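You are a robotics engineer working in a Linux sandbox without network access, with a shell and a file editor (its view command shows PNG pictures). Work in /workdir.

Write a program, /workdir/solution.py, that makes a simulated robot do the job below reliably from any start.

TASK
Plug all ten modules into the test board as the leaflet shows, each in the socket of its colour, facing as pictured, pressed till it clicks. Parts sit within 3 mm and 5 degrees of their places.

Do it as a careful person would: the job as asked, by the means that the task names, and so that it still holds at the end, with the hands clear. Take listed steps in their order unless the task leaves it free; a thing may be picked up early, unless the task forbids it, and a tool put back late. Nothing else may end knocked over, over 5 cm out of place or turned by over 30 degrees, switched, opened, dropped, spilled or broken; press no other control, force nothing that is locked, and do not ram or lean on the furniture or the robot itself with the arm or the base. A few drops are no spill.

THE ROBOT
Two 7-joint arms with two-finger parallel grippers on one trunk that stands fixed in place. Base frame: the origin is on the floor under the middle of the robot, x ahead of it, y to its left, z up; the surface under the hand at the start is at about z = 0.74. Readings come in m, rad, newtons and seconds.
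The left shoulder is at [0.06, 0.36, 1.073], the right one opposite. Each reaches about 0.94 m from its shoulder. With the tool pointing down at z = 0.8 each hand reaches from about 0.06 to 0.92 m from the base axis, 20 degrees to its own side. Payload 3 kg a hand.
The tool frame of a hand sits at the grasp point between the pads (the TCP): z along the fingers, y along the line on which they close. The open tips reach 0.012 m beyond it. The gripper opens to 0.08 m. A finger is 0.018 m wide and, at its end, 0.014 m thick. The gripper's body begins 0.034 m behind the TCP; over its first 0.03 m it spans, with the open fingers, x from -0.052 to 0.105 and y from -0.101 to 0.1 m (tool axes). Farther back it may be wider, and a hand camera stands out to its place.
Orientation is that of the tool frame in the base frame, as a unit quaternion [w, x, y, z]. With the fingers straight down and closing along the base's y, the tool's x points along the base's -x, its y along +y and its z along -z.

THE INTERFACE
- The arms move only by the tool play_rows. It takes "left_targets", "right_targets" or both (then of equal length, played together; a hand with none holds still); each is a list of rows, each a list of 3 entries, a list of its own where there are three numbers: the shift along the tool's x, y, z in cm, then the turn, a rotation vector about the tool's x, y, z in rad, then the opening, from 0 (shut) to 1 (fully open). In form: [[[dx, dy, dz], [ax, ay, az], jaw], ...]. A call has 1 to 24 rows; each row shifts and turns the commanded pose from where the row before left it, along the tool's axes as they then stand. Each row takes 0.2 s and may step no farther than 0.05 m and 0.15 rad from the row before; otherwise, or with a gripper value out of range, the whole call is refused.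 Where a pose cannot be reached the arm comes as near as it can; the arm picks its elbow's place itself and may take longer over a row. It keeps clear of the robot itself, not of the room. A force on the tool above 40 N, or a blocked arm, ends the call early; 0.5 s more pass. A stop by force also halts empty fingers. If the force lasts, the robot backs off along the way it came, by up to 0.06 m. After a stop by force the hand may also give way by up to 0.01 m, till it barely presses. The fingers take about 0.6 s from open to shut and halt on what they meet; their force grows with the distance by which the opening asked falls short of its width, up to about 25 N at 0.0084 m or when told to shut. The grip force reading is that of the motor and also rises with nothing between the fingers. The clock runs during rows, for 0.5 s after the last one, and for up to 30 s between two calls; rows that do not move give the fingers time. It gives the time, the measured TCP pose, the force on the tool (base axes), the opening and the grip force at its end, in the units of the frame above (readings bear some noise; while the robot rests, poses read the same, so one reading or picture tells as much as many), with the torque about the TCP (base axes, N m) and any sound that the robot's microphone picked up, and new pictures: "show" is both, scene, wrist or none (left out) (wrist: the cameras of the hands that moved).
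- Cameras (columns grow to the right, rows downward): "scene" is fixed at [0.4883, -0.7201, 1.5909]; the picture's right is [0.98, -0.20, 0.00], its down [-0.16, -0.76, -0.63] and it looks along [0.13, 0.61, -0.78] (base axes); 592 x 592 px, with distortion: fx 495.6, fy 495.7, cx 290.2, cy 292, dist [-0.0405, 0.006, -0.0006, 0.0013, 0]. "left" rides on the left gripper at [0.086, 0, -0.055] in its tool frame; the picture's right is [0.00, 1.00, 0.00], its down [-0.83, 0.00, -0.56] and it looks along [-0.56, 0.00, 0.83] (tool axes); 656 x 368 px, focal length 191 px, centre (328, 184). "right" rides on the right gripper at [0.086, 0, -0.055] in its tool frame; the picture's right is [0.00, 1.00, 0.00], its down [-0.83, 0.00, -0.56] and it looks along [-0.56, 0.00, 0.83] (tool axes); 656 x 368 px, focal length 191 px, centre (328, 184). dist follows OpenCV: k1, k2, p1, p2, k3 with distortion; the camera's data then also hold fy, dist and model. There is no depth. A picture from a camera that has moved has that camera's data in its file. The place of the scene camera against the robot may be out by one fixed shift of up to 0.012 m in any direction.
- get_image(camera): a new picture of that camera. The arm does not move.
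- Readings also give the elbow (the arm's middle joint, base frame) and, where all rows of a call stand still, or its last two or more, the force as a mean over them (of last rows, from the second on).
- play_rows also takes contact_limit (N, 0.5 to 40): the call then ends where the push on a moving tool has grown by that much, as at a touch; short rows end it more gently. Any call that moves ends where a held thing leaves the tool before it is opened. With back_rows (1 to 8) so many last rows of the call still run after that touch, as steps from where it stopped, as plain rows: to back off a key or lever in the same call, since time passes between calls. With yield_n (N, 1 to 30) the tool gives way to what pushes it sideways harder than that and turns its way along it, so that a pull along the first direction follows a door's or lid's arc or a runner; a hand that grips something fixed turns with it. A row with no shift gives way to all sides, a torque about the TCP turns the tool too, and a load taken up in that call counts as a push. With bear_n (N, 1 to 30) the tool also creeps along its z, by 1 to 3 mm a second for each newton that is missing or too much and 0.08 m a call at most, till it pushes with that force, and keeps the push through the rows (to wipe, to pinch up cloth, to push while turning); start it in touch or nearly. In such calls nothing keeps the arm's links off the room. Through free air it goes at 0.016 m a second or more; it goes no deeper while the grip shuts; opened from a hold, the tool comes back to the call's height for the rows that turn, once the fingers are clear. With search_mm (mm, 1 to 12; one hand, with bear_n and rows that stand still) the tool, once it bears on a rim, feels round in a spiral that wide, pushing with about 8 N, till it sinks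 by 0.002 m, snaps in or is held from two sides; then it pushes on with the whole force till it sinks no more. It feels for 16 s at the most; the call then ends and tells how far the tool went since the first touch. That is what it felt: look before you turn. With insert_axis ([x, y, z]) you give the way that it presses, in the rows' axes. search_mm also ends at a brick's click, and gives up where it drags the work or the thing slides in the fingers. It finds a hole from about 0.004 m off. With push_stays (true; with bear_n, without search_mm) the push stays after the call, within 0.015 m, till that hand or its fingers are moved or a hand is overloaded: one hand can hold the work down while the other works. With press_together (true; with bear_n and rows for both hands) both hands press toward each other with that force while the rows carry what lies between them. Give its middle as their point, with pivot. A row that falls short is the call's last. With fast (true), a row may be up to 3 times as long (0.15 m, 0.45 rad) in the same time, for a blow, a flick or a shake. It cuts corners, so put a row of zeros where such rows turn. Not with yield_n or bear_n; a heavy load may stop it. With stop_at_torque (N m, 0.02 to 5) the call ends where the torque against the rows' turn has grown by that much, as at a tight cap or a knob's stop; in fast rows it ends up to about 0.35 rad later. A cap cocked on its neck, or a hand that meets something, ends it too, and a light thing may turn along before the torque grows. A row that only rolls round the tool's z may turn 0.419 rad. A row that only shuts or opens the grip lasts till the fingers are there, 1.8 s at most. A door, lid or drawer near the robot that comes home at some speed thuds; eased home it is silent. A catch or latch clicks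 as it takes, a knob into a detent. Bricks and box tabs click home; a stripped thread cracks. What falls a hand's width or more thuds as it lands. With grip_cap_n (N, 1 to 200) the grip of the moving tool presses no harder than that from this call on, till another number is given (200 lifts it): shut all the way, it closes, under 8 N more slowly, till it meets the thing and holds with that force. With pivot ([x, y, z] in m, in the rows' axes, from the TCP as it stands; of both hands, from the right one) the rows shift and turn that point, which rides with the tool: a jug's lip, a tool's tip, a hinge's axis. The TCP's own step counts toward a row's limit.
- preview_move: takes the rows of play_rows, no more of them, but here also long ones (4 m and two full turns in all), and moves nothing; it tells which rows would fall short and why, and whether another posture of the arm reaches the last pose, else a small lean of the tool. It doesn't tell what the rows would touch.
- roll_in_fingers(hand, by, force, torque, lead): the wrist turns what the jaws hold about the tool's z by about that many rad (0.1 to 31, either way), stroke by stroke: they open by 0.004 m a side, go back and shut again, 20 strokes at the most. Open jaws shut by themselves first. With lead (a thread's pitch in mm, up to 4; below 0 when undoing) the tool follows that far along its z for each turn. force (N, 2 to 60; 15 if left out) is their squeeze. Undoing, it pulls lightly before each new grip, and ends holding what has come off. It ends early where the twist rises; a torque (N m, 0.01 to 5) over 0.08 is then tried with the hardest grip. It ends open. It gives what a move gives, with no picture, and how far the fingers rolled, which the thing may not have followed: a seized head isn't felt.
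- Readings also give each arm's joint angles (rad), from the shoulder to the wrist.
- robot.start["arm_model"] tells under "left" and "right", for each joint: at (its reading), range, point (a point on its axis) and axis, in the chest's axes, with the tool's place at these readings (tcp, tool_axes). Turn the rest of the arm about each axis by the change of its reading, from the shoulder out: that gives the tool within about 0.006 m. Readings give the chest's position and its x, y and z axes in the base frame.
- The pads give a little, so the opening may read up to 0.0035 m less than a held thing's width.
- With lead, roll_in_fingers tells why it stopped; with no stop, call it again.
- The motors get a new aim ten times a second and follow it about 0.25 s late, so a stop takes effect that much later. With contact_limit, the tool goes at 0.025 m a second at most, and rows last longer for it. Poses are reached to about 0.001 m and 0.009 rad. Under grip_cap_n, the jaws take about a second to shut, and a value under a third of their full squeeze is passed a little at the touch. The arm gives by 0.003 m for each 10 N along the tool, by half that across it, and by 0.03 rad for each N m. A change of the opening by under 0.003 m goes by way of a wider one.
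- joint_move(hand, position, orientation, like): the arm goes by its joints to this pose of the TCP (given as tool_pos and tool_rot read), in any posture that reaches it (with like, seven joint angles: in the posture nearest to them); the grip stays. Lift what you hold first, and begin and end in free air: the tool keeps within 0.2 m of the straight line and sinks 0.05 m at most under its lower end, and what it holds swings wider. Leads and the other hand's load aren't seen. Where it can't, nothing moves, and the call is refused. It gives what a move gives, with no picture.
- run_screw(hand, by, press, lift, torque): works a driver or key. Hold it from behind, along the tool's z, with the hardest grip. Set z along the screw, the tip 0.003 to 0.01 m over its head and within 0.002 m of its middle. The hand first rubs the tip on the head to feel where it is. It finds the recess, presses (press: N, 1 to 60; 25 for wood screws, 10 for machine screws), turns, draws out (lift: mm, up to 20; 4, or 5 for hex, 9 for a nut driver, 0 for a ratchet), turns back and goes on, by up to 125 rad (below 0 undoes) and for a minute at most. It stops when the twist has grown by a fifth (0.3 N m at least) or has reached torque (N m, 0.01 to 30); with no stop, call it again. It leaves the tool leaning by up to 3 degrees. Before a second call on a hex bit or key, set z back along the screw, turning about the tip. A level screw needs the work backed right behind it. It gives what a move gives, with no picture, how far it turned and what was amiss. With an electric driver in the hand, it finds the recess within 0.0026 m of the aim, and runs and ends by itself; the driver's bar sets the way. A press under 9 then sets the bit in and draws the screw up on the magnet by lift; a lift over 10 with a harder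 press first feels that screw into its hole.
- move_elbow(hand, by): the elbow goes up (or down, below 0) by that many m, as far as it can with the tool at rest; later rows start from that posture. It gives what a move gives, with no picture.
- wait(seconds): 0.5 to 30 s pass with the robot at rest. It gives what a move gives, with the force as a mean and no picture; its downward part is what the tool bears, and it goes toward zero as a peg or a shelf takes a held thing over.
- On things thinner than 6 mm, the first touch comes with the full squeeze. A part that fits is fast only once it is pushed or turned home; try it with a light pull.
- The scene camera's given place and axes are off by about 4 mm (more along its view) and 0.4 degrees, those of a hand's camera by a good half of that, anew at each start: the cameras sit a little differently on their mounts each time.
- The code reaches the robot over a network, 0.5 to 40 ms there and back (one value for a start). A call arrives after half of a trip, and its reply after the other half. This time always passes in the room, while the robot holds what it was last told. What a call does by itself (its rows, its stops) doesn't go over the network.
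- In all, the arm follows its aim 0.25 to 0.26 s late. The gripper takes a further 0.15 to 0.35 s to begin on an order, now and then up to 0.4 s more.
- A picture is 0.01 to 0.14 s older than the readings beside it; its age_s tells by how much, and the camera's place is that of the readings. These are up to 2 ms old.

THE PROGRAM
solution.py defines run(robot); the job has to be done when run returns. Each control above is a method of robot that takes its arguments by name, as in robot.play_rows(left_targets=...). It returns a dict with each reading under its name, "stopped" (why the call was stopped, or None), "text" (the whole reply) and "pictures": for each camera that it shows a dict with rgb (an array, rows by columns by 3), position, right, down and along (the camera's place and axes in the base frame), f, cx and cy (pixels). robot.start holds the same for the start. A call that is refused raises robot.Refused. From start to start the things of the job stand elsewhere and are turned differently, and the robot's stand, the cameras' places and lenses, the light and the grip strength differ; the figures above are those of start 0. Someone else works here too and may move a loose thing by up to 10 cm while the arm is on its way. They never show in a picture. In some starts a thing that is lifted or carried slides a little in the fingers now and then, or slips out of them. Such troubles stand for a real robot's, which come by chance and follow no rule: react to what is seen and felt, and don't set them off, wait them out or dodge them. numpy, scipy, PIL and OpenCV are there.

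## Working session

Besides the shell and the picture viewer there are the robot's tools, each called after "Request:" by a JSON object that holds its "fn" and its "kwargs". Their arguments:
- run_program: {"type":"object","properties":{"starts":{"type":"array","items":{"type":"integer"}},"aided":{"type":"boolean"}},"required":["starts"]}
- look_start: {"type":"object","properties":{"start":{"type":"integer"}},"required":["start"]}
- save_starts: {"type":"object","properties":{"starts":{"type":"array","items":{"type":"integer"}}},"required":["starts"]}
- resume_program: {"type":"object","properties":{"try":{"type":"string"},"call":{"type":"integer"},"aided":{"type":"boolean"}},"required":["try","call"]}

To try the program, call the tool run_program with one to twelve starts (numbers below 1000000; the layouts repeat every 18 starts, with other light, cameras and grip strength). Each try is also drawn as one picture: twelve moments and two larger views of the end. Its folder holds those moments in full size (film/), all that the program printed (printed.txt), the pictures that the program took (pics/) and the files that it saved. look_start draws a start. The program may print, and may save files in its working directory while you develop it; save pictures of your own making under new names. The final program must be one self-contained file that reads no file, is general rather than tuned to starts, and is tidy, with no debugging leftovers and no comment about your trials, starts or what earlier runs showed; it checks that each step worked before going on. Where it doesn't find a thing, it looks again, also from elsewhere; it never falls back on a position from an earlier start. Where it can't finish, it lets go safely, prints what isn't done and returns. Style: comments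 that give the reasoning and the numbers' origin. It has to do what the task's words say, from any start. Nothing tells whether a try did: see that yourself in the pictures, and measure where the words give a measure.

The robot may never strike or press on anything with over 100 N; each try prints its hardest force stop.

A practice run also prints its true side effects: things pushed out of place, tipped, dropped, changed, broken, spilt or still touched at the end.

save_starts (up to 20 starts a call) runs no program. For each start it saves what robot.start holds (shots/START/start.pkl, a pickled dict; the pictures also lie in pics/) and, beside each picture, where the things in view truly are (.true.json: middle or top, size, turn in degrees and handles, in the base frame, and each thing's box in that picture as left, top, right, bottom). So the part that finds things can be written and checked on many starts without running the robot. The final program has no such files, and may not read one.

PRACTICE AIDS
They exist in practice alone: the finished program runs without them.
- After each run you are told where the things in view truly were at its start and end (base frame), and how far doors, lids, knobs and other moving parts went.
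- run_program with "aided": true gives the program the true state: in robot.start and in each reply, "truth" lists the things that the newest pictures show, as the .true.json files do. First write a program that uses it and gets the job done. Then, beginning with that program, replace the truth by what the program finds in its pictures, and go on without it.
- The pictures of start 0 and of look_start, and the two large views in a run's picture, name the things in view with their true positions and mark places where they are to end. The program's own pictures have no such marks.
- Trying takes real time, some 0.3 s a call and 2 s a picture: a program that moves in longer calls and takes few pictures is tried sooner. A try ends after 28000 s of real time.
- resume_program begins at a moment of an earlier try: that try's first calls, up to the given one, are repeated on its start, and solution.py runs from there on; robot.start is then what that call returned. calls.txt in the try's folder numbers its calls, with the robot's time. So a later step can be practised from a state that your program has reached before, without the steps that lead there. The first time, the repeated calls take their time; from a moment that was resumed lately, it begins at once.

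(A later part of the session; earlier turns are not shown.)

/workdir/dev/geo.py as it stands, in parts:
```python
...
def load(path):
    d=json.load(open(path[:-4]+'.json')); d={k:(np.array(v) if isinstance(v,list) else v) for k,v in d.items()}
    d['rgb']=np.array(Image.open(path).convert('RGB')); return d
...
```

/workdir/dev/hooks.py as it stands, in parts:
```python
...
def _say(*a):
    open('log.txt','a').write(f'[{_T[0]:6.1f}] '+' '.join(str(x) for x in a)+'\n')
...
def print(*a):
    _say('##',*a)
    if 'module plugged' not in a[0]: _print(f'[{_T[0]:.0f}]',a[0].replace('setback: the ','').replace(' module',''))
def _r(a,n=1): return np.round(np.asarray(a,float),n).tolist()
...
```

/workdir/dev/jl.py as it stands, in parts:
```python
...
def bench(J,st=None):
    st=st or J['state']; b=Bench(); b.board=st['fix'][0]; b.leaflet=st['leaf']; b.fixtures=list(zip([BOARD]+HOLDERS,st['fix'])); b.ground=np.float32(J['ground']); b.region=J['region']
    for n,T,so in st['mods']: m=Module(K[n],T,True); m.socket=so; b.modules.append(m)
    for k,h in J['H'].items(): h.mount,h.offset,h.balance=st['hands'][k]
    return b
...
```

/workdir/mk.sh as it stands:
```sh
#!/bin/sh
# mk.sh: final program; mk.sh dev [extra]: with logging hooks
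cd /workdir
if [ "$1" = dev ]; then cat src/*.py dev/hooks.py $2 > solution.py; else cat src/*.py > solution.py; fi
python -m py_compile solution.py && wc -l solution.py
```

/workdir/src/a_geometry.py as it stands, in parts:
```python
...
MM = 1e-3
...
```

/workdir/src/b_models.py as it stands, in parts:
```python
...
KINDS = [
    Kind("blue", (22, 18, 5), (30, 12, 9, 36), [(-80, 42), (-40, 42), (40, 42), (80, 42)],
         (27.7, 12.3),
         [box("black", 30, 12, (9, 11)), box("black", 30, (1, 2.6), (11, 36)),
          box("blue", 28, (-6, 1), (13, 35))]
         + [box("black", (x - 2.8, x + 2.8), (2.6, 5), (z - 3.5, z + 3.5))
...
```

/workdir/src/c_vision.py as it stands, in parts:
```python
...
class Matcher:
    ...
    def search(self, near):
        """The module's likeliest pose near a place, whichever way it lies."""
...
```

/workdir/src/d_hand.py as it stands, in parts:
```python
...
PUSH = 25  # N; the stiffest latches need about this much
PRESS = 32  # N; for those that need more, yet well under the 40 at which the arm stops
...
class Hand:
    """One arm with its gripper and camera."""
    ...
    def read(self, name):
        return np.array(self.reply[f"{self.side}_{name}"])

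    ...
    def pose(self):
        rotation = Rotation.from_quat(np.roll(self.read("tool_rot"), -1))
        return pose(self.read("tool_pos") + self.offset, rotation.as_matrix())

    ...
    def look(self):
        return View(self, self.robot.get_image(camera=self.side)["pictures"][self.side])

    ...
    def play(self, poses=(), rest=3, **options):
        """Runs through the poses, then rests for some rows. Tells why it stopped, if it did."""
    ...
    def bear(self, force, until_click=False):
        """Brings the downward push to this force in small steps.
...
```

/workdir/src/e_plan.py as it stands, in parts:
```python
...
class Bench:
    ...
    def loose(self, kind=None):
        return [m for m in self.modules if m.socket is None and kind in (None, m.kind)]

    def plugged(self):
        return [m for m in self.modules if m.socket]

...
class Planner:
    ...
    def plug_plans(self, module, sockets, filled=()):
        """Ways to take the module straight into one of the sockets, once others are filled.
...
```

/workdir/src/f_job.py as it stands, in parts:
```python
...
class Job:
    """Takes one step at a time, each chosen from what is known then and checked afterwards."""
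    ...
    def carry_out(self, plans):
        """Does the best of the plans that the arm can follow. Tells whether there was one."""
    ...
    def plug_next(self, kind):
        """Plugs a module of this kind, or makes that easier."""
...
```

```bash
cd /workdir && cat > dev/tilts.py <<'EOF'
import re,glob,sys,numpy as np
rows=[]
for f in sorted(sum([glob.glob(f'/workdir/runs/{a}*/log.txt') for a in sys.argv[1:]],[])):
    cur=None
    for l in open(f):
        m=re.search(r'PICK (\w+) (\w+) cost \S+ axis (\w+) (?:w \d+ )?pitch (\d+) lean \d+ (\[.*?\])',l)
        if m: cur=dict(run=f.split('/')[-2],kind=m.group(1),side=m.group(2),axis=m.group(3),pitch=int(m.group(4)),grip=eval(m.group(5)),n=0)
        if cur is None: continue
        m=re.search(r'inhand \w+ TRUE d(\[.*?\]) yaw(\S+) tilt\d+/(\d+)',l)
        if m: cur['ind']=eval(m.group(1)); cur['intilt']=int(m.group(3))
        m=re.search(r'tcp goal (\[.*?\])',l)
        if m: cur['goal']=np.array(eval(m.group(1)))
        m=re.search(r' c\d+ \w \d+r (?:\{.*\})? (\[.*?\]) F (\[.*?\])',l)
        if m:
            p=np.array(eval(m.group(1)))
            if 'search_mm' in l:
                cur['n']+=1; cur['before']=last; cur['after']=p; cur['direct']='snap' in l
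                d=re.search(r'first touch: (\[.*?\])',l); cur['went']=eval(d.group(1)) if d else [0,0,0]
            if 'snap' in l: cur['click']=p
            last=p
        m=re.search(r'seated \w+ TRUE d(\[.*?\]) yaw(\S+) tilt\d+/(\d+)',l)
        if m and 'click' in cur: cur['d']=eval(m.group(1)); cur['yaw']=m.group(2); cur['tilt']=int(m.group(3)); rows.append(cur); cur=None
import collections
for kind in 'blue black teal beige purple white yellow'.split():
    R=[r for r in rows if r['kind']==kind]
    print(kind,len(R),'direct',sum(r['direct'] for r in R),'tilts direct',sorted(collections.Counter(r['tilt'] for r in R if r['direct']).items()),'else',sorted(collections.Counter(r['tilt'] for r in R if not r['direct']).items()), 'retries',sum(r['n']>1 for r in R))
for r in rows:
    if r['kind']=='yellow' or r['tilt']>=3:
        print(r['run'][4:],r['kind'],r['side'][0],'ax',r['axis'],'p',r['pitch'],'z',r['grip'][2],'D' if r['direct'] else '-','in',r.get('ind'),r.get('intilt'),'bef',np.round((r['before']-r['goal'])*1e3,1)[:2],'aft',np.round((r['after']-r['goal'])*1e3,1),'click',np.round((r['click']-r['goal'])*1e3,1),'true',r['d'],r['yaw'],r['tilt'])
A=np.array([(r['after']-r['goal'])[:2]*1e3 for r in rows]); D=np.array([r['direct'] for r in rows]); S=np.array([r['side']=='left' for r in rows])
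for d in (0,1):
  for s in (0,1): print('direct',d,'left',s,((D==d)&(S==s)).sum(),A[(D==d)&(S==s)].mean(0).round(2),A[(D==d)&(S==s)].std(0).round(2))
EOF
python dev/tilts.py 018 019 020 021
```

```text
blue 104 direct 95 tilts direct [(0, 72), (1, 19), (2, 3), (4, 1)] else [(0, 1), (1, 8)] retries 0
black 24 direct 24 tilts direct [(0, 22), (1, 2)] else [] retries 0
teal 22 direct 17 tilts direct [(0, 11), (1, 5), (2, 1)] else [(0, 2), (1, 3)] retries 0
beige 17 direct 16 tilts direct [(0, 11), (1, 5)] else [(0, 1)] retries 0
purple 17 direct 15 tilts direct [(0, 11), (1, 3), (2, 1)] else [(0, 1), (1, 1)] retries 0
white 17 direct 17 tilts direct [(0, 11), (1, 6)] else [] retries 0
yellow 17 direct 6 tilts direct [(0, 2), (1, 4)] else [(1, 4), (2, 4), (3, 2), (4, 1)] retries 0
start199 yellow l ax 1 p 0 z 26.0 - in [0.6, -0.9, -0.1] 1 bef [0.1 0.9] aft [-0.4 -0.1  4.6] click [-0.1  0.5  0.9] true [-0.2, -0.3, -0.7] 0 1
start202 yellow r ax 1 p 0 z 26.0 - in [0.5, 0.3, 0.6] 1 bef [-1.6 -0.1] aft [0.6 0.  3.6] click [ 0.4 -0.3  0.8] true [-0.2, 0.5, -1.7] 0 1
start203 yellow r ax 0 p 5 z 26.0 - in [-0.6, -0.1, 0.0] 0 bef [0.7 0.6] aft [-0.3 -0.8  3.8] click [-0.7 -0.7  0.1] true [0.5, 0.4, -0.7] -0 3
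start205 yellow r ax 1 p 0 z 26.0 - in [0.4, 0.5, -0.2] 0 bef [-0.3 -1.2] aft [1.2 0.4 4. ] click [ 0.8  0.2 -0.1] true [-0.6, 0.0, -0.7] 0 1
start207 yellow r ax 1 p 0 z 26.0 D in [0.5, -0.9, 0.6] 0 bef [-1.1  0.6] aft [-0.4 -0.7  1.2] click [-0.4 -0.7  1.2] true [0.3, 0.3, 0.3] -1 0
start208 yellow r ax 1 p 0 z 26.0 - in [0.4, 0.4, -0.2] 0 bef [-0.5 -0.2] aft [-0.4 -0.9  1.5] click [-0.5 -1.2  0.2] true [0.5, 0.9, -0.7] 0 2
start209 yellow r ax 1 p 0 z 26.0 - in [0.8, -0.3, 0.2] 0 bef [-0.4  0.3] aft [-0.2 -0.1  4.3] click [-0.5 -0.1  0.5] true [-0.2, 0.5, -0.7] 0 1
start234 yellow r ax 1 p 0 z 26.0 D in [-0.4, -0.8, 0.9] 2 bef [ 0.3 -0.9] aft [ 0.3 -0.4  0.3] click [ 0.3 -0.4  0.3] true [-0.2, -0.5, -0.7] -0 1
start237 yellow r ax 1 p 0 z 26.0 D in [-1.0, 0.9, 0.2] 0 bef [0.8 0.3] aft [-0.3  1.  -0.4] click [-0.3  1.  -0.4] true [0.2, -0.5, 0.3] -0 0
start246 yellow r ax 1 p 5 z 26.0 - in [0.2, -0.2, -1.3] 0 bef [-0.6  0.5] aft [-0.5 -1.3  0.1] click [-0.8 -1.5 -0.8] true [0.2, 0.5, -0.7] -1 2
start247 blue r ax 1 p 20 z 40.0 D in [-0.1, -0.4, -0.2] 1 bef [0.8 0. ] aft [ 1.4  0.  -0.9] click [ 1.4  0.  -0.9] true [-1.6, -0.9, -0.7] -0 4
start247 yellow r ax 1 p 0 z 26.0 D in [-1.1, 1.0, -1.3] 0 bef [0.5 0.1] aft [ 0.2  2.  -2.7] click [ 0.2  2.  -2.7] true [0.1, -0.9, -0.7] 1 1
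start249 yellow r ax 1 p 0 z 26.0 D in [-0.8, -1.3, 1.8] 1 bef [0.2 0.5] aft [-0.4 -0.2  1.5] click [-0.4 -0.2  1.5] true [-0.1, -1.0, -0.7] -1 1
start254 yellow l ax 1 p 0 z 26.0 - in [-0.4, 0.6, -0.2] 1 bef [ 0.4 -0.7] aft [-1.5  0.4  2.6] click [-1.4  0.7 -0.3] true [1.5, 0.4, -0.7] -0 3
start258 yellow l ax 1 p 0 z 26.0 - in [-0.0, 0.2, -0.3] 2 bef [ 0.1 -0.9] aft [-1.1 -0.2  2.8] click [-1.2  0.3 -0.5] true [0.1, 0.2, -0.7] -0 2
start260 yellow r ax 0 p 5 z 26.0 D in [-1.2, -0.2, 0.4] 0 bef [ 0.2 -0.3] aft [-0.8  0.9  0.2] click [-0.8  0.9  0.2] true [0.0, -0.7, -0.7] -0 1
start266 yellow r ax 0 p 10 z 26.0 - in [0.5, -0.7, -0.2] 0 bef [-0.4  0.7] aft [-1.7 -0.9  2.1] click [-1.8 -1.2  0.8] true [1.2, 1.0, -0.7] -1 4
start269 yellow l ax 0 p 5 z 26.0 - in [0.1, -0.5, 0.3] 0 bef [-1.2  0.3] aft [-1.9  0.7  2. ] click [-1.9  0.9 -0.1] true [1.1, -0.5, -0.7] -0 2
direct 0 left 0 15 [-0.35 -0.29] [0.99 0.58]
direct 0 left 1 13 [-0.09  0.12] [1.02 0.56]
direct 1 left 0 93 [0.28 0.03] [0.68 0.82]
direct 1 left 1 97 [ 0.52 -0.2 ] [0.57 0.58]
```

```bash
cd /workdir && grep -l "does not sit" runs/*/log.txt; grep -h "does not sit" runs/*/log.txt | head; ls runs; cat dev/x_prov.py dev/x_flip.py dev/x_stress.py
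```

```text
runs/014_start196/log.txt
runs/018_start202/log.txt
runs/018_start207/log.txt
runs/018_start208/log.txt
runs/018_start209/log.txt
[1079.4] ## setback: the black module does not sit in its socket
[1010.3] ## setback: the yellow module does not sit in its socket
[1485.4] ## setback: the blue module does not sit in its socket
[1719.6] ## setback: the black module does not sit in its socket
[1424.7] ## setback: the blue module does not sit in its socket
[1664.2] ## setback: the black module does not sit in its socket
[1342.7] ## setback: the yellow module does not sit in its socket
002_start1
004_start9
005_start11
006_start11
007_start11
008_start29
009_start29
010_start108
010_start109
010_start124
011_start110
011_start111
011_start112
011_start113
011_start114
011_start115
011_start116
011_start117
012_start118
012_start119
012_start120
012_start121
012_start122
012_start123
012_start125
012_start126
012_start127
012_start133
012_start142
013_start12
013_start2
014_start180
014_start183
014_start186
014_start188
014_start192
014_start194
014_start196
014_start197
015_start180
016_start192
017_start3
018_start199
018_start200
018_start202
018_start203
018_start205
018_start207
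018_start208
018_start209
019_start211
019_start212
019_start213
019_start215
019_start218
019_start220
019_start222
019_start224
020_start234
020_start236
020_start237
020_start246
020_start247
020_start249
021_start254
021_start258
021_start260
021_start266
021_start269
_MODE=[None]; _ONCE=set()
_init=Job.__init__
def _i(j,r):
    global PUSH
    _init(j,r); _MODE[0]=int(abs(r.start['left_tool_pos'][0])*1e4+abs(r.start['right_tool_pos'][1])*1e4)%3+1; print(f'DEV mode {_MODE[0]}')
    if _MODE[0]==1: PUSH=12
Job.__init__=_i
_pi=Hand.push_in; _be=Hand.bear
def _push_in(h,s):
    global PUSH
    if _MODE[0]==2: PUSH=15 if h.load.kind.name in('teal','yellow','white') else 25
    return _pi(h,s)
def _bear(h,f):
    if _MODE[0]==2 and h.load and f>0 and h.load.kind.name not in _ONCE: _ONCE.add(h.load.kind.name); return False
    return _be(h,f)
Hand.push_in=_push_in; Hand.bear=_bear
_mf=Job.misfit; _N=collections.Counter()
def _misfit(j,m,v):
    out=_mf(j,m,v); _N[m.socket]+=1
    return 9 if _MODE[0]==3 and m.socket in((68,-46.3),(0,42),(-40,42)) and _N[m.socket]<=2 and m.socket not in j.redone else out
Job.misfit=_misfit
_pn=Job.plug_next; _FL=[0]
def _plug_next(j,kind):
    if kind.name=='yellow' and not _FL[0] and int(j.hands[0].robot.start['left_tool_pos'][0]*1e4)%2:
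        _FL[0]=1
        for m in j.bench.loose(kind): m.pose=m.pose@QUARTERS[2]; m.sure=False; print('DEV flipped yellow',_true(kind,m.pose))
    return _pn(j,kind)
Job.plug_next=_plug_next
_plug=Job.plug; _RNG=[None]; _ND=[0]
def _dropping(j,h,so):
    if _RNG[0] is None: _RNG[0]=np.random.default_rng(int(abs(h.robot.start['left_tool_pos'][0])*1e4+abs(h.robot.start['right_tool_pos'][1])*1e5))
    rng=_RNG[0]
    if rng.random()<0.33 and _ND[0]<5:
        _ND[0]+=1; T=j.bench.seat(so)@h.grip; T[:2,3]+=rng.uniform(-.04,.04,2)+(j.bench.board[:2,3]-T[:2,3])*0.4
        try: j.travel(h,[T])
        except Setback: return _plug(j,h,so)
        _print('DROP'); m=h.load; h.load=None; h.set_opening(float(h.read('gripper_width'))/MM+8); h.set_opening(0); h.load=m; h.play()
    return _plug(j,h,so)
Job.plug=_dropping
```

```bash
cd /workdir && W=230 dev/L 018_start202 985 1200; echo; W=230 dev/L 018_start209 1320 1500; echo; W=200 dev/L 018_start207 1470 1640
```

```text
[1010.3] sits inf yellow ([0.4, -2.9, -1.1], [-3.4, -1.0, -1.6]) 0.33 TRUE d[2.8, 0.5, -0.7] yaw0 tilt0/11
[1010.3] pressed False yellow TRUE d[2.8, 0.5, -0.7] yaw0 tilt0/11
[1010.3] ## setback: the yellow module does not sit in its socket
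[1010.3] RECOVER
[1012.9] LEAD [0.714, -0.057, 0.773]
[1031.7] believes True yellow [0.715, -0.057, 0.757] up [0.0, 0.2, 0.98] 667 [0.6, 0.6, 0.7] 0.57
[1031.7] facing yellow False 3 TRUE d[0.5, 0.5, -0.0] yaw-0 tilt12/11
[1045.3] facing yellow False 4 TRUE d[0.4, 0.6, 0.1] yaw-0 tilt11/11
[1053.1] facing yellow False 5 TRUE d[0.4, 0.6, 0.1] yaw0 tilt11/11
[1053.1] PICK yellow right cost 1.0 axis 0 pitch 10 lean 1 [-0.0, -2.0, 24.0] open 37 socket None goal [0.7083, -0.0574, 0.7806]
[1076.0] lifted yellow TRUE d[-0.1, -0.6, 0.2] yaw0 tilt11/10
[1076.0] PUT_DOWN
[1086.5] inhand yellow TRUE d[0.4, -0.4, 0.2] yaw-0 tilt0/1
[1086.5] brought [0.52, 0.0, 0.74] up [0.0, 0.0, 1.0] tcp goal [0.518, -0.0, 0.764] lean 10
[1118.4] believes True yellow [0.519, 0.0, 0.739] up [0.01, -0.0, 1.0] 1512 [2.3, 2.3, 2.4] 0.66
[1118.4] facing yellow False 3 TRUE d[0.1, 0.3, -0.6] yaw-0 tilt1/0
[1118.4] PICK yellow right cost 0.8 axis 1 pitch 0 lean 0 [0.0, 0.0, 26.0] open 28 socket (68, -46.3) goal [0.5191, 0.0003, 0.766]
[1133.6] confirms True yellow off [0.9] [2.5] 0.76 TRUE d[0.1, 0.3, 0.0] yaw-0 tilt0/0
[1142.9] lifted yellow TRUE d[0.5, 0.8, 0.2] yaw1 tilt0/1
[1154.2] inhand yellow TRUE d[0.5, 0.3, 0.6] yaw0 tilt0/1
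[1154.2] brought [0.7138, -0.0575, 0.7563] up [0.0, 0.0, 1.0] tcp goal [0.7138, -0.0575, 0.7823] lean 0
[1181.6] ## yellow module plugged
[1181.6] seated yellow TRUE d[-0.2, 0.5, -1.7] yaw0 tilt0/1
[1181.6] INSPECT

[1342.7] pressed False yellow TRUE d[-0.2, -3.5, -2.7] yaw-1 tilt0/17
[1342.7] ## setback: the yellow module does not sit in its socket
[1342.7] RECOVER
[1345.8] LEAD [0.614, 0.043, 0.773]
[1362.8] believes True yellow [0.613, 0.041, 0.759] up [0.29, -0.02, 0.96] 737 [0.7, 0.9, 0.9] 0.62
[1362.8] facing yellow False 3 TRUE d[-0.2, 0.6, -0.9] yaw-1 tilt17/17
[1376.3] facing yellow False 4 TRUE d[-0.2, 0.6, -0.7] yaw-1 tilt17/17
[1386.3] facing yellow False 5 TRUE d[-0.3, 0.5, -0.6] yaw-1 tilt17/17
[1398.2] PICK yellow right cost 1.0 axis 1 pitch 10 lean 7 [2.0, -0.0, 22.0] open 20 socket None goal [0.6138, 0.0458, 0.7808]
[1404.9] confirms True yellow off [0.3] [0.7] 0.77 TRUE d[-0.3, 0.5, -0.6] yaw-1 tilt17/17
[1417.6] lifted yellow TRUE d[0.3, 0.6, -0.1] yaw-0 tilt17/17
[1417.6] PUT_DOWN
[1429.0] inhand yellow TRUE d[0.8, 0.8, -0.3] yaw-0 tilt0/1
[1429.0] brought [0.5, 0.0, 0.74] up [-0.0, 0.0, 1.0] tcp goal [0.5, -0.002, 0.762] lean 10
[1464.8] believes True yellow [0.499, -0.001, 0.74] up [0.01, -0.0, 1.0] 1445 [2.3, 2.3, 2.3] 0.72
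[1464.8] facing yellow False 3 TRUE d[-0.8, 0.6, -0.3] yaw-1 tilt0/0
[1464.8] PICK yellow right cost 0.8 axis 1 pitch 0 lean 0 [0.0, 0.0, 26.0] open 28 socket (68, -46.3) goal [0.4992, -0.0004, 0.766]
[1475.1] confirms True yellow off [0.6] [2.4] 0.81 TRUE d[-0.8, 0.6, 0.0] yaw-1 tilt0/0
[1482.8] lifted yellow TRUE d[0.9, -0.2, 0.1] yaw-0 tilt0/0
[1493.5] inhand yellow TRUE d[0.8, -0.3, 0.2] yaw0 tilt0/0
[1493.5] brought [0.6138, 0.0425, 0.7563] up [0.0, 0.0, 1.0] tcp goal [0.6138, 0.0425, 0.7823] lean 0

[1485.4] sits 0.35 blue ([0.0, 0.6, 0.1], [-1.1, -0.0, -0.8]) 0.39 TRUE d[-0.4, 0.3, -0.7] yaw0 tilt0/0
[1485.4] pressed False blue TRUE d[-0.4, 0.3, -0.7] yaw0 tilt0/0
[1485.4] ## setback: the blue module does not sit in its socket
[1485.4] RECOVER
[1488.0] LEAD [0.753, 0.1, 0.779]
[1509.0] believes True blue [0.753, 0.1, 0.756] up [0.0, -0.01, 1.0] 1018 [-0.1, 0.9, -0.2] 0.4
[1509.0] facing blue True 3 TRUE d[0.4, 0.1, -0.5] yaw0 tilt1/0
[1509.0] PICK blue left cost 0.5 axis 1 pitch 0 lean 0 [0.0, 0.0, 24.0] open 28 socket None goal [0.7535, 0.1001, 0.78]
[1541.3] lifted blue TRUE d[-0.4, 1.0, -0.5] yaw0 tilt0/0
[1541.3] PUT_DOWN
[1553.8] inhand blue TRUE d[0.2, 0.7, -0.3] yaw0 tilt0/0
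[1553.8] brought [0.52, 0.0, 0.74] up [0.0, 0.0, 1.0] tcp goal [0.52, 0.0, 0.764] lean 0
[1589.2] believes True blue [0.52, -0.0, 0.74] up [-0.0, -0.02, 1.0] 2162 [2.1, 2.1, 1.7] 0.43
[1589.2] facing blue True 3 TRUE d[0.8, 0.6, -0.1] yaw0 tilt1/0
[1589.2] PICK blue left cost 0.5 axis 1 pitch 0 lean 0 [0.0, 0.0, 26.0] open 28 socket (-40, 42) goal [0.5209, -0.0005, 0.766]
[1600.3] confirms True blue off [0.1] [2.2] 0.55 TRUE d[0.9, 0.5, 0.0] yaw0 tilt0/0
[1610.9] lifted blue TRUE d[-0.1, -0.6, 1.2] yaw-1 tilt0/0
[1622.4] inhand blue TRUE d[-0.1, -0.0, 0.8] yaw-0 tilt0/0
[1622.4] brought [0.7526, 0.1003, 0.7563] up [0.0, 0.0, 1.0] tcp goal [0.7526, 0.1003, 0.7823] lean 0
[1638.1] ## blue module plugged
[1638.1] seated blue TRUE d[-0.4, 0.3, -0.7] yaw0 tilt0/0
[1638.1] INSPECT
```

```bash
cd /workdir && cat > dev/x_tilt.py <<'EOF'
_RNG=np.random.default_rng(int(_tm.time()*1e3)%100000); _K=[0]
def _tl(h,seat):
    h.look(); t=[t for t in _TR if t['name'].split()[0]==h.kindname and max(t['size'])<0.05]
    t=min(t,key=lambda t:np.linalg.norm(np.array(t['centre'])-seat[:3,3]))
    return f"{t.get('tilt')}@{_r((np.array(t['centre'])-seat[:3,3]-[0,0,t['size'][2]/2])*1e3)}"
def _push(h,search):
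    seat=h.seat; h.clicked=False; aim=h.aim; out=[]
    h.play(rest=8, bear_n=PUSH, search_mm=search, insert_axis=(-h.pose[2, :3]).tolist())
    off=lambda:_r((h.pose[:3,3]-aim[:3,3])*1e3)
    out+=['D' if h.clicked else '-',off(),_tl(h,seat)]
    if not h.clicked and h.mode:
        for _ in range(3):
            d=(aim[:3,3]-h.pose[:3,3])*(1,1,0)
            if np.linalg.norm(d)<0.5*MM or np.linalg.norm(h.read('contact_force')[:2])>6: break
            h.play([pose(d)@h.pose],rest=2)
        out+=['back',off(),_r(h.read('contact_force')),_tl(h,seat)]
    if not h.clicked:
        h.bear(PRESS, until_click=True); out+=['click' if h.clicked else 'NOCLICK',off(),_tl(h,seat)]
    h.bear(PRESS); out+=['press',off(),_tl(h,seat)]
    h.bear(0); out+=['rel',_tl(h,seat)]
    _say('TILT',h.kindname,h.side[0],'mode',h.mode,*out)
    return h.clicked
Hand.push_in=_push
_pl=Job.plug
def _plug(j,h,so):
    h.kindname=h.load.kind.name; h.seat=j.bench.seat(so); h.grip=pose(np.r_[_RNG.normal(size=2)*0.4*MM,0])@h.grip; h.aim=h.seat@h.grip; h.mode=_K[0]%2; _K[0]+=1
    _pl(j,h,so); _say('TILTEND',_tl(h,h.seat))
Job.plug=_plug
_step=Job.step
def _st(j):
    b=j.bench; Y_=KINDS[-1]
    if not b.fixtures or any(h.load for h in j.hands) or j.leads: return _step(j)
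    if _K[0]>=8 or _T[0]>1100: return True
    for m in b.plugged():
        m.socket=None; m.sure=True
        plans=[p for p in j.planner.plug_plans(m,Y_.sockets) if abs(p.grip[1,1])>.5 or _K[0]%4>1]
        if not j.carry_out(plans): print('no replug'); return True
        return False
    if not b.loose(Y_): return _step(j)
    j.plug_next(Y_); return False
Job.step=_st
EOF
./mk.sh dev dev/x_tilt.py
```

```text
1959 solution.py
```

Request:
{"fn": "run_program", "kwargs": {"starts": [270,272,274,276,278,281], "aided": true}}

```text
start 270: the program ran to its end; ended at 1150 s after 688 calls; force stops 0; side effects: none; picture: runs/022_start270/film.png
truly, at the start (base frame, m): blue speed module middle [0.754, 0.345, 0.758], turned 143.0 degrees; blue speed module middle [0.51, -0.053, 0.758], turned 80.0 degrees; blue speed module middle [0.55, -0.118, 0.758], turned -43.0 degrees; blue speed module middle [0.85, -0.015, 0.746], turned 99.0 degrees; teal flight module middle [0.582, -0.191, 0.754], turned 22.0 degrees; beige satellite module middle [0.808, -0.035, 0.753], turned -61.0 degrees; white radio module middle [0.618, -0.125, 0.758], turned -90.0 degrees; purple video module middle [0.594, -0.51, 0.752], turned -25.0 degrees; black filter module middle [0.913, -0.347, 0.758], turned 171.0 degrees; yellow power plug middle [0.821, -0.164, 0.75], turned 175.0 degrees; speed module holder middle [0.69, 0.177, 0.748], turned -90.0 degrees; module holder middle [0.715, -0.36, 0.748], turned -90.0 degrees
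truly, at the end (base frame, m): blue speed module middle [0.754, 0.345, 0.758], turned 143.0 degrees; blue speed module middle [0.51, -0.053, 0.758], turned 80.0 degrees; blue speed module middle [0.419, -0.079, 0.758], turned -90.0 degrees; blue speed module middle [0.85, -0.015, 0.746], turned 99.0 degrees; teal flight module middle [0.501, 0.12, 0.754], turned -90.0 degrees; beige satellite module middle [0.808, -0.035, 0.753], turned -61.0 degrees; white radio module middle [0.44, 0.02, 0.759], turned -44.0 degrees; purple video module middle [0.594, -0.51, 0.752], turned -25.0 degrees; black filter module middle [0.913, -0.347, 0.758], turned 171.0 degrees; yellow power plug middle [0.664, -0.158, 0.774], turned -90.0 degrees; module holder middle [0.715, -0.36, 0.748], turned -90.0 degrees; speed module holder middle [0.69, 0.177, 0.748], turned -90.0 degrees
[1144] all tens are plugged
end t=1150 calls 688 pics 138 real 1398 cpu 115 rss 410

start 272: the program ran to its end; ended at 991 s after 631 calls; force stops 0; side effects: none; picture: runs/022_start272/film.png
truly, at the start (base frame, m): blue speed module middle [0.43, 0.14, 0.746], turned -7.0 degrees; blue speed module middle [0.522, 0.098, 0.758], turned 175.0 degrees; blue speed module middle [0.44, 0.32, 0.764], turned 91.0 degrees; blue speed module middle [0.82, -0.045, 0.758], turned -146.0 degrees; teal flight module middle [0.791, 0.033, 0.754], turned -174.0 degrees; beige satellite module middle [0.726, -0.286, 0.757], turned 52.0 degrees; white radio module middle [0.502, -0.036, 0.758], turned 87.0 degrees; purple video module middle [0.672, -0.106, 0.758], turned 69.0 degrees; black filter module middle [0.697, -0.205, 0.764], turned 45.0 degrees; yellow power plug middle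 [0.748, -0.415, 0.746], turned -7.0 degrees; module holder middle [0.672, -0.292, 0.748], turned -95.0 degrees; speed module holder middle [0.518, 0.253, 0.748], turned -93.0 degrees
truly, at the end (base frame, m): blue speed module middle [0.43, 0.14, 0.746], turned -7.0 degrees; blue speed module middle [0.522, 0.098, 0.758], turned 175.0 degrees; blue speed module middle [0.44, 0.32, 0.764], turned 91.0 degrees; blue speed module middle [0.82, -0.045, 0.758], turned -146.0 degrees; teal flight module middle [0.791, 0.033, 0.754], turned -174.0 degrees; beige satellite module middle [0.726, -0.286, 0.757], turned 52.0 degrees; white radio module middle [0.502, -0.036, 0.758], turned 87.0 degrees; purple video module middle [0.672, -0.106, 0.758], turned 69.0 degrees; black filter module middle [0.697, -0.205, 0.764], turned 45.0 degrees; yellow power plug middle [0.614, -0.058, 0.775], turned -90.0 degrees; module holder middle [0.672, -0.292, 0.748], turned -95.0 degrees; speed module holder middle [0.518, 0.253, 0.748], turned -93.0 degrees
[394] yellow has left the fingers
[985] all tens are plugged
end t=991 calls 631 pics 134 real 1260 cpu 103 rss 409

start 274: the program ran to its end; ended at 868 s after 544 calls; force stops 0; side effects: none; picture: runs/022_start274/film.png
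truly, at the start (base frame, m): blue speed module middle [0.758, 0.38, 0.764], turned 139.0 degrees; blue speed module middle [0.789, 0.264, 0.764], turned -169.0 degrees; blue speed module middle [0.566, 0.089, 0.758], turned -141.0 degrees; blue speed module middle [0.626, -0.009, 0.758], turned -153.0 degrees; teal flight module middle [0.696, -0.416, 0.757], turned -89.0 degrees; beige satellite module middle [0.612, -0.084, 0.751], turned -38.0 degrees; white radio module middle [0.585, -0.286, 0.758], turned -120.0 degrees; purple video module middle [0.842, -0.145, 0.752], turned 33.0 degrees; black filter module middle [0.561, -0.088, 0.758], turned -152.0 degrees; yellow power plug middle [0.856, -0.297, 0.764], turned 111.0 degrees; speed module holder middle [0.752, 0.317, 0.748], turned -74.0 degrees; module holder middle [0.757, -0.301, 0.748], turned -81.0 degrees
truly, at the end (base frame, m): blue speed module middle [0.758, 0.38, 0.764], turned 139.0 degrees; blue speed module middle [0.789, 0.264, 0.764], turned -169.0 degrees; blue speed module middle [0.566, 0.089, 0.758], turned -141.0 degrees; blue speed module middle [0.626, -0.009, 0.758], turned -153.0 degrees; teal flight module middle [0.696, -0.416, 0.757], turned -89.0 degrees; beige satellite module middle [0.612, -0.084, 0.751], turned -38.0 degrees; white radio module middle [0.585, -0.286, 0.758], turned -120.0 degrees; purple video module middle [0.842, -0.145, 0.752], turned 33.0 degrees; black filter module middle [0.561, -0.088, 0.758], turned -152.0 degrees; yellow power plug middle [0.714, -0.058, 0.774], turned -90.0 degrees; speed module holder middle [0.752, 0.317, 0.748], turned -74.0 degrees; module holder middle [0.757, -0.301, 0.748], turned -81.0 degrees
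[421] yellow has left the fingers
[863] all tens are plugged
end t=868 calls 544 pics 117 real 1089 cpu 99 rss 410

start 276: the program ran to its end; ended at 1016 s after 624 calls; force stops 0; side effects: none; picture: runs/022_start276/film.png
truly, at the start (base frame, m): blue speed module middle [0.704, 0.397, 0.758], turned 177.0 degrees; blue speed module middle [0.513, -0.066, 0.758], turned 82.0 degrees; blue speed module middle [0.807, -0.004, 0.758], turned -114.0 degrees; blue speed module middle [0.547, 0.286, 0.764], turned -121.0 degrees; teal flight module middle [0.662, -0.199, 0.76], turned -103.0 degrees; beige satellite module middle [0.641, -0.058, 0.757], turned 71.0 degrees; white radio module middle [0.459, 0.133, 0.758], turned 39.0 degrees; purple video module middle [0.729, -0.059, 0.758], turned -141.0 degrees; black filter module middle [0.811, -0.052, 0.758], turned 89.0 degrees; yellow power plug middle [0.53, 0.006, 0.758], turned 110.0 degrees; speed module holder middle [0.555, 0.291, 0.748], turned -92.0 degrees; module holder middle [0.615, -0.239, 0.748], turned -86.0 degrees
truly, at the end (base frame, m): blue speed module middle [0.704, 0.397, 0.758], turned 177.0 degrees; blue speed module middle [0.513, -0.066, 0.758], turned 82.0 degrees; blue speed module middle [0.807, -0.004, 0.758], turned -114.0 degrees; blue speed module middle [0.547, 0.286, 0.764], turned -121.0 degrees; teal flight module middle [0.662, -0.199, 0.76], turned -103.0 degrees; beige satellite module middle [0.641, -0.058, 0.757], turned 71.0 degrees; white radio module middle [0.459, 0.133, 0.758], turned 39.0 degrees; purple video module middle [0.729, -0.059, 0.758], turned -141.0 degrees; black filter module middle [0.811, -0.052,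 0.758], turned 89.0 degrees; yellow power plug middle [0.614, -0.008, 0.775], turned -90.0 degrees; speed module holder middle [0.555, 0.291, 0.748], turned -92.0 degrees; module holder middle [0.615, -0.239, 0.748], turned -86.0 degrees
[444] yellow is not where it was
[544] yellow is not where it was
[694] yellow did not go in
[1011] all tens are plugged
end t=1016 calls 624 pics 139 real 1305 cpu 111 rss 414

start 278: the program ran to its end; ended at 861 s after 565 calls; force stops 1, the hardest at 40 N; side effects: none; picture: runs/022_start278/film.png
truly, at the start (base frame, m): blue speed module middle [0.657, 0.344, 0.764], turned 178.0 degrees; blue speed module middle [0.8, 0.381, 0.758], turned -2.0 degrees; blue speed module middle [0.48, 0.261, 0.758], turned -161.0 degrees; blue speed module middle [0.795, 0.101, 0.758], turned 54.0 degrees; teal flight module middle [0.677, -0.215, 0.76], turned -15.0 degrees; beige satellite module middle [0.678, 0.172, 0.756], turned 136.0 degrees; white radio module middle [0.752, -0.281, 0.764], turned 141.0 degrees; purple video module middle [0.513, -0.019, 0.752], turned 162.0 degrees; black filter module middle [0.533, -0.197, 0.764], turned 30.0 degrees; yellow power plug middle [0.738, -0.114, 0.764], turned 54.0 degrees; module holder middle [0.645, -0.214, 0.748], turned -79.0 degrees; speed module holder middle [0.639, 0.322, 0.748], turned -95.0 degrees
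truly, at the end (base frame, m): blue speed module middle [0.657, 0.344, 0.764], turned 178.0 degrees; blue speed module middle [0.8, 0.381, 0.758], turned -2.0 degrees; blue speed module middle [0.48, 0.261, 0.758], turned -161.0 degrees; blue speed module middle [0.795, 0.101, 0.758], turned 54.0 degrees; teal flight module middle [0.677, -0.215, 0.76], turned -15.0 degrees; beige satellite module middle [0.678, 0.172, 0.756], turned 136.0 degrees; white radio module middle [0.752, -0.281, 0.764], turned 141.0 degrees; purple video module middle [0.513, -0.019, 0.752], turned 162.0 degrees; black filter module middle [0.533, -0.197, 0.764], turned 30.0 degrees; yellow power plug middle [0.614, -0.008, 0.775], turned -90.0 degrees; speed module holder middle [0.639, 0.322, 0.748], turned -95.0 degrees; module holder middle [0.645, -0.214, 0.748], turned -79.0 degrees
[855] all tens are plugged
end t=861 calls 565 pics 126 real 1137 cpu 92 rss 414

start 281: the program ran to its end; ended at 954 s after 592 calls; force stops 0; side effects: none; picture: runs/022_start281/film.png
truly, at the start (base frame, m): blue speed module middle [0.766, 0.186, 0.746], turned 75.0 degrees; blue speed module middle [0.795, 0.3, 0.758], turned 144.0 degrees; blue speed module middle [0.786, 0.369, 0.758], turned -109.0 degrees; blue speed module middle [0.506, 0.357, 0.758], turned 90.0 degrees; teal flight module middle [0.478, 0.028, 0.754], turned 130.0 degrees; beige satellite module middle [0.375, 0.041, 0.751], turned -47.0 degrees; white radio module middle [0.567, 0.153, 0.758], turned -133.0 degrees; purple video module middle [0.553, 0.021, 0.752], turned -72.0 degrees; black filter module middle [0.741, -0.22, 0.764], turned 88.0 degrees; yellow power plug middle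 [0.478, 0.15, 0.758], turned -77.0 degrees; module holder middle [0.694, -0.19, 0.748], turned -88.0 degrees; speed module holder middle [0.64, 0.377, 0.748], turned -90.0 degrees
truly, at the end (base frame, m): blue speed module middle [0.766, 0.186, 0.746], turned 75.0 degrees; blue speed module middle [0.795, 0.3, 0.758], turned 144.0 degrees; blue speed module middle [0.786, 0.369, 0.758], turned -109.0 degrees; blue speed module middle [0.506, 0.357, 0.758], turned 90.0 degrees; teal flight module middle [0.478, 0.028, 0.754], turned 130.0 degrees; beige satellite module middle [0.375, 0.041, 0.751], turned -47.0 degrees; white radio module middle [0.567, 0.153, 0.758], turned -133.0 degrees; purple video module middle [0.553, 0.021, 0.752], turned -72.0 degrees; black filter module middle [0.741, -0.22, 0.764], turned 88.0 degrees; yellow power plug middle [0.614, 0.042, 0.775], turned -90.0 degrees; speed module holder middle [0.64, 0.377, 0.748], turned -90.0 degrees; module holder middle [0.694, -0.19, 0.748], turned -88.0 degrees; leaflet middle [0.945, 0.218, 0.873], turned -89.0 degrees
[551] yellow is not where it was
[839] yellow is not where it was
[949] all tens are plugged
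end t=954 calls 592 pics 130 real 1212 cpu 110 rss 406
```

```bash
cd /workdir && for r in runs/022_*; do echo == $r; grep -E "TILT" $r/log.txt | sed 's/^\[[ 0-9.]*\] //; s/, /,/g; s/TILT yellow //' | awk '/^TILTEND/{print " END",$2; next}{printf "%s", $0}' | cut -c1-260; done; grep -h "force" runs/022_start278/log.txt | cut -c1-250 | head
```

```text
== runs/022_start270
r mode 0 D [-1.2,1.2,0.1] 0@[-0.5,0.5,-0.3] press [-1.5,1.2,0.0] 0@[-0.5,0.5,-0.3] rel 0@[-0.5,0.5,-0.3] END 0@[-0.5,0.5,-0.3]
r mode 1 - [-1.6,-0.5,2.3] 3@[-1.5,-0.5,2.7] back [-1.3,-0.5,2.4] [-8.9,-0.8,-2.5] 2@[-1.5,-0.5,2.7] click [-1.9,-0.7,0.5] 3@[-1.5,-0.5,0.7] press [-1.6,-0.5,-0.5] 2@[-1.5,0.5,-0.3] rel 1@[-0.5,0.5,-0.3] END 1@[-0.5,0.5,0.7]
r mode 0 - [-1.4,-0.5,3.5] 2@[-1.5,-0.5,3.7] click [-1.6,-0.8,0.3] 3@[-1.5,-0.5,0.7] press [-1.3,-0.7,-0.4] 2@[-0.5,-0.5,-0.3] rel 1@[-0.5,-0.5,-0.3] END 1@[-0.5,-0.5,0.7]
r mode 1 D [-0.7,0.6,-0.3] 0@[-0.5,0.5,-0.3] press [-1.1,0.6,-0.5] 1@[-0.5,0.5,-0.3] rel 0@[-0.5,0.5,-0.3] END 0@[-0.5,0.5,-0.3]
r mode 0 D [-1.5,-1.0,0.1] 2@[-0.5,-0.5,0.7] press [-1.6,-0.8,-0.4] 1@[-0.5,0.5,-0.3] rel 1@[-0.5,0.5,-0.3] END 0@[-0.5,0.5,-0.3]
r mode 1 D [-1.0,0.3,0.0] 0@[-0.5,0.5,-0.3] press [-1.3,0.3,-0.1] 1@[-0.5,0.5,-0.3] rel 0@[-0.5,0.5,-0.3] END 0@[-0.5,0.5,-0.3]
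r mode 0 D [-1.0,-0.1,-0.2] 1@[-0.5,0.5,0.7] press [-1.4,-0.1,-0.4] 0@[-0.5,0.5,-0.3] rel 0@[-0.5,0.5,-0.3] END 0@[-0.5,0.5,-0.3]
== runs/022_start272
l mode 0 D [-0.3,0.8,0.3] 2@[-0.3,0.6,0.7] press [-0.7,1.0,0.2] 2@[-1.3,0.6,-0.3] rel 1@[-0.3,0.6,-0.3] END 1@[-0.3,0.6,0.7]
l mode 1 D [0.0,0.3,0.2] 2@[-0.3,0.6,0.7] press [-0.2,0.4,0.0] 2@[-0.3,0.6,-0.3] rel 1@[-0.3,0.6,-0.3] END 1@[-0.3,0.6,-0.3]
l mode 0 - [-1.1,0.3,3.6] 2@[-0.3,0.6,3.7] click [-1.0,0.5,0.5] 3@[-1.3,0.6,0.7] press [-1.1,0.5,0.1] 3@[-1.3,0.6,0.7] rel 2@[-0.3,0.6,0.7] END 2@[-0.3,0.6,0.7]
l mode 1 - [-0.3,0.5,3.5] 2@[-0.3,0.6,3.7] back [-0.2,0.4,3.6] [-2.4,1.7,1.5] 1@[-0.3,0.6,3.7] click [-0.5,0.6,0.3] 2@[-0.3,0.6,0.7] press [-0.5,0.5,-0.2] 2@[-0.3,0.6,-0.3] rel 1@[-0.3,0.6,-0.3] END 1@[-0.3,0.6,0.7]
l mode 0 D [-0.1,-0.0,0.1] 0@[-0.3,0.6,-0.3] press [-0.4,0.2,0.0] 1@[-0.3,0.6,-0.3] rel 0@[-0.3,0.6,-0.3] END 0@[-0.3,0.6,-0.3]
l mode 1 - [-0.6,0.5,3.9] 2@[-0.3,0.6,3.7] back [-0.5,0.4,3.9] [-5.3,3.6,2.3] 2@[-0.3,0.6,3.7] click [-0.5,0.9,0.6] 3@[-1.3,1.6,0.7] press [-0.5,0.8,0.2] 3@[-1.3,1.6,0.7] rel 2@[-0.3,0.6,0.7] END 1@[-0.3,0.6,0.7]
l mode 0 D [-0.3,-0.9,-0.1] 2@[-0.3,0.6,0.7] press [-0.6,-0.7,-0.3] 2@[-1.3,0.6,-0.3] rel 2@[-0.3,0.6,0.7] END 1@[-0.3,0.6,0.7]
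l mode 1 - [-0.8,0.3,3.8] 1@[-0.3,0.6,3.7] back [-0.5,0.1,3.8] [-7.1,6.2,2.9] 1@[-0.3,0.6,3.7] click [-1.0,0.9,-0.1] 2@[-0.3,0.6,0.7] press [-0.9,0.8,-0.2] 2@[-0.3,0.6,-0.3] rel 1@[-0.3,0.6,0.7] END 1@[-0.3,0.6,0.7]
== runs/022_start274
r mode 1 D [0.3,1.5,-1.0] 0@[0.2,0.6,-0.3] press [-0.0,1.4,-1.1] 1@[0.2,0.6,-0.3] rel 0@[0.2,0.6,-0.3] END 0@[0.2,0.6,-0.3]
r mode 0 D [-0.1,0.5,0.0] 0@[0.2,0.6,-0.3] press [-0.5,0.4,-0.1] 1@[0.2,0.6,-0.3] rel 0@[0.2,0.6,-0.3] END 0@[0.2,0.6,-0.3]
r mode 1 D [0.2,-0.3,-0.3] 0@[0.2,0.6,-0.3] press [-0.1,-0.4,-0.4] 1@[0.2,0.6,-0.3] rel 0@[0.2,0.6,-0.3] END 0@[0.2,0.6,-0.3]
r mode 0 D [0.6,0.6,0.4] 2@[0.2,0.6,0.7] press [0.2,0.4,0.1] 1@[0.2,0.6,-0.3] rel 2@[0.2,0.6,0.7] END 1@[0.2,0.6,0.7]
r mode 1 D [-1.0,-0.1,0.0] 2@[0.2,0.6,0.7] press [-1.4,-0.2,-0.1] 3@[-0.8,0.6,0.7] rel 2@[0.2,0.6,0.7] END 1@[0.2,0.6,0.7]
r mode 0 D [-0.4,-0.0,0.5] 2@[0.2,0.6,0.7] press [-0.8,-0.1,0.4] 3@[-0.8,0.6,0.7] rel 2@[0.2,0.6,0.7] END 1@[0.2,0.6,0.7]
r mode 1 D [-0.5,1.2,-0.2] 0@[0.2,0.6,-0.3] press [-0.8,1.1,-0.3] 1@[0.2,0.6,-0.3] rel 0@[0.2,0.6,-0.3] END 0@[0.2,0.6,-0.3]
== runs/022_start276
l mode 0 D [-0.0,0.9,0.1] 1@[-0.5,0.5,0.7] press [-0.1,0.8,-0.4] 1@[-0.5,0.5,-0.3] rel 0@[-0.5,0.5,-0.3] END 0@[-0.5,0.5,-0.3]
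l mode 1 - [-1.1,-0.0,3.2] 1@[-0.5,0.5,3.7] back [-0.9,-0.1,3.1] [-6.5,1.2,2.0] 1@[-0.5,0.5,3.7] click [-1.2,-0.1,0.1] 2@[-0.5,0.5,0.7] press [-1.3,0.2,-0.5] 2@[-0.5,0.5,-0.3] rel 0@[-0.5,0.5,-0.3] END 0@[-0.5,0.5,-0.3]
r mode 0 - [0.6,0.6,7.4] 1@[2.5,0.5,7.7] NOCLICK [0.5,0.1,6.8] 3@[2.5,0.5,7.7] press [0.5,0.1,6.8] 3@[2.5,0.5,7.7] rel 2@[2.5,0.5,8.7]r mode 0 - [-3.9,0.1,7.1] 3@[-1.5,0.5,7.7] NOCLICK [-4.1,0.0,6.1] 4@[-1.5,0.5,6.7] press [-4.1,0.0,6.1] 4@[-1.5,0.5,6.7] rel 3
l mode 0 D [-0.1,-0.9,0.4] 2@[-0.5,-0.5,0.7] press [-0.3,-0.5,-0.1] 1@[-0.5,0.5,-0.3] rel 1@[-0.5,-0.5,-0.3] END 0@[-0.5,0.5,-0.3]
l mode 1 D [0.7,-0.3,0.0] 1@[-0.5,-0.5,0.7] press [0.3,-0.2,-0.2] 0@[-0.5,0.5,-0.3] rel 1@[-0.5,-0.5,-0.3] END 1@[-0.5,0.5,0.7]
l mode 0 - [-1.4,0.1,3.4] 2@[-0.5,0.5,3.7] click [-1.6,0.4,0.1] 2@[-1.5,0.5,0.7] press [-1.3,0.5,-0.6] 1@[-0.5,0.5,-0.3] rel 1@[-0.5,0.5,-0.3] END 0@[-0.5,0.5,-0.3]
l mode 1 D [1.1,-0.9,0.0] 2@[-0.5,-0.5,0.7] press [0.7,-0.7,-0.2] 1@[-0.5,-0.5,-0.3] rel 1@[-0.5,-0.5,-0.3] END 1@[-0.5,0.5,0.7]
== runs/022_start278
r mode 0 D [1.0,0.7,-0.4] 0@[0.4,0.0,-0.3] press [0.2,0.5,-4.3] 1@[0.4,0.0,-0.3] rel 0@[0.4,0.0,-0.3] END 0@[0.4,0.0,-0.3]
l mode 1 - [-0.2,0.6,1.2] 2@[-0.6,0.0,1.7] back [-0.1,0.5,1.2] [-1.7,4.1,-5.4] 2@[0.4,0.0,1.7] click [-0.3,0.9,0.6] 3@[-0.6,0.0,0.7] press [-0.6,1.1,-5.1] 3@[-0.6,0.0,0.7] rel 2@[-0.6,0.0,0.7] END 2@[-0.6,0.0,0.7]
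l mode 0 D [-0.4,0.4,-0.5] 1@[0.4,0.0,0.7] press [-0.9,0.7,-6.2] 1@[0.4,0.0,-0.3] rel 1@[0.4,0.0,-0.3] END 0@[0.4,0.0,-0.3]
l mode 1 - [-0.3,1.4,2.1] 2@[0.4,0.0,2.7] back [-0.2,1.2,2.1] [-3.3,7.0,-0.6] 2@[0.4,0.0,2.7] click [-0.4,1.4,0.1] 3@[0.4,0.0,0.7] press [-0.1,1.5,-5.1] 2@[0.4,0.0,-0.3] rel 1@[0.4,0.0,-0.3] END 1@[0.4,0.0,-0.3]
l mode 0 D [-0.0,-0.0,-1.9] 1@[0.4,0.0,-0.3] press [-0.0,0.1,-2.7] 1@[0.4,0.0,-0.3] rel 0@[0.4,0.0,-0.3] END 1@[0.4,0.0,0.7]
l mode 1 - [-1.0,0.6,2.4] 2@[-0.6,0.0,2.7] back [-0.8,0.5,2.4] [-5.3,3.2,-0.5] 2@[0.4,0.0,2.7] click [-0.7,1.0,-0.1] 3@[-0.6,0.0,0.7] press [-0.6,0.8,-1.9] 1@[0.4,0.0,-0.3] rel 0@[0.4,0.0,-0.3] END 1@[0.4,0.0,0.7]
l mode 0 D [-0.4,0.0,-1.2] 1@[0.4,0.0,-0.3] press [-0.7,0.2,-2.4] 1@[0.4,0.0,-0.3] rel 0@[0.4,0.0,-0.3] END 1@[0.4,0.0,0.7]
l mode 1 - [-0.1,1.3,1.4] 2@[0.4,0.0,1.7] back [0.0,1.1,1.4] [-3.0,5.3,-4.0] 2@[0.4,0.0,1.7] click [-0.4,1.4,0.1] 3@[0.4,0.0,0.7] press [-0.2,1.1,-2.2] 2@[0.4,0.0,-0.3] rel 0@[0.4,0.0,-0.3] END 1@[0.4,0.0,0.7]
== runs/022_start281
r mode 0 - [-0.4,-0.6,2.8] 2@[0.3,0.6,3.7] click [-0.7,-0.7,0.1] 2@[0.3,0.6,0.7] press [-0.7,-0.5,-0.6] 2@[0.3,0.6,-0.3] rel 1@[0.3,0.6,-0.3] END 0@[0.3,0.6,-0.3]
l mode 1 D [-0.2,0.7,0.1] 1@[0.3,0.6,-0.3] press [-0.3,0.8,-0.1] 1@[0.3,0.6,-0.3] rel 0@[0.3,0.6,-0.3] END 0@[0.3,0.6,-0.3]
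l mode 0 D [-0.1,1.0,0.0] 1@[0.3,0.6,0.7] press [-0.3,0.9,-0.3] 1@[0.3,0.6,-0.3] rel 1@[0.3,0.6,-0.3] END 0@[0.3,0.6,0.7]
r mode 1 D [0.6,0.8,1.6] 2@[0.3,0.6,0.7] press [0.1,0.3,1.1] 1@[0.3,0.6,-0.3] rel 1@[0.3,0.6,-0.3] END 1@[0.3,0.6,0.7]
l mode 0 - [-0.8,-1.6,3.4] 3@[-0.7,-0.4,3.7] click [-0.9,-1.2,0.5] 3@[-0.7,-0.4,0.7] press [-0.8,-1.2,-0.2] 2@[0.3,-0.4,-0.3] rel 1@[0.3,-0.4,0.7] END 1@[0.3,0.6,0.7]
l mode 1 D [-0.0,0.2,0.0] 1@[0.3,0.6,0.7] press [-0.3,0.2,-0.2] 1@[0.3,0.6,-0.3] rel 0@[0.3,0.6,-0.3] END 0@[0.3,0.6,-0.3]
l mode 0 D [0.9,-0.1,0.1] 1@[0.3,-0.4,0.7] press [0.5,0.0,-0.1] 0@[0.3,0.6,-0.3] rel 1@[0.3,0.6,-0.3] END 1@[0.3,0.6,0.7]
r mode 1 D [-0.1,-1.0,0.1] 2@[0.3,-0.4,0.7] press [-0.5,-0.9,-0.4] 2@[0.3,-0.4,0.7] rel 1@[0.3,0.6,0.7] END 0@[0.3,0.6,0.7]
[ 476.2]   c263 l 3r  [0.613, -0.0074, 0.7772] F [0.1, 0.8, -0.6] w 0.0114 stops so far: 1, the hardest at 40 N stopped in row 3 (left hand): the force on the tool passed its limit at 40 N (the readings are from after the 
```

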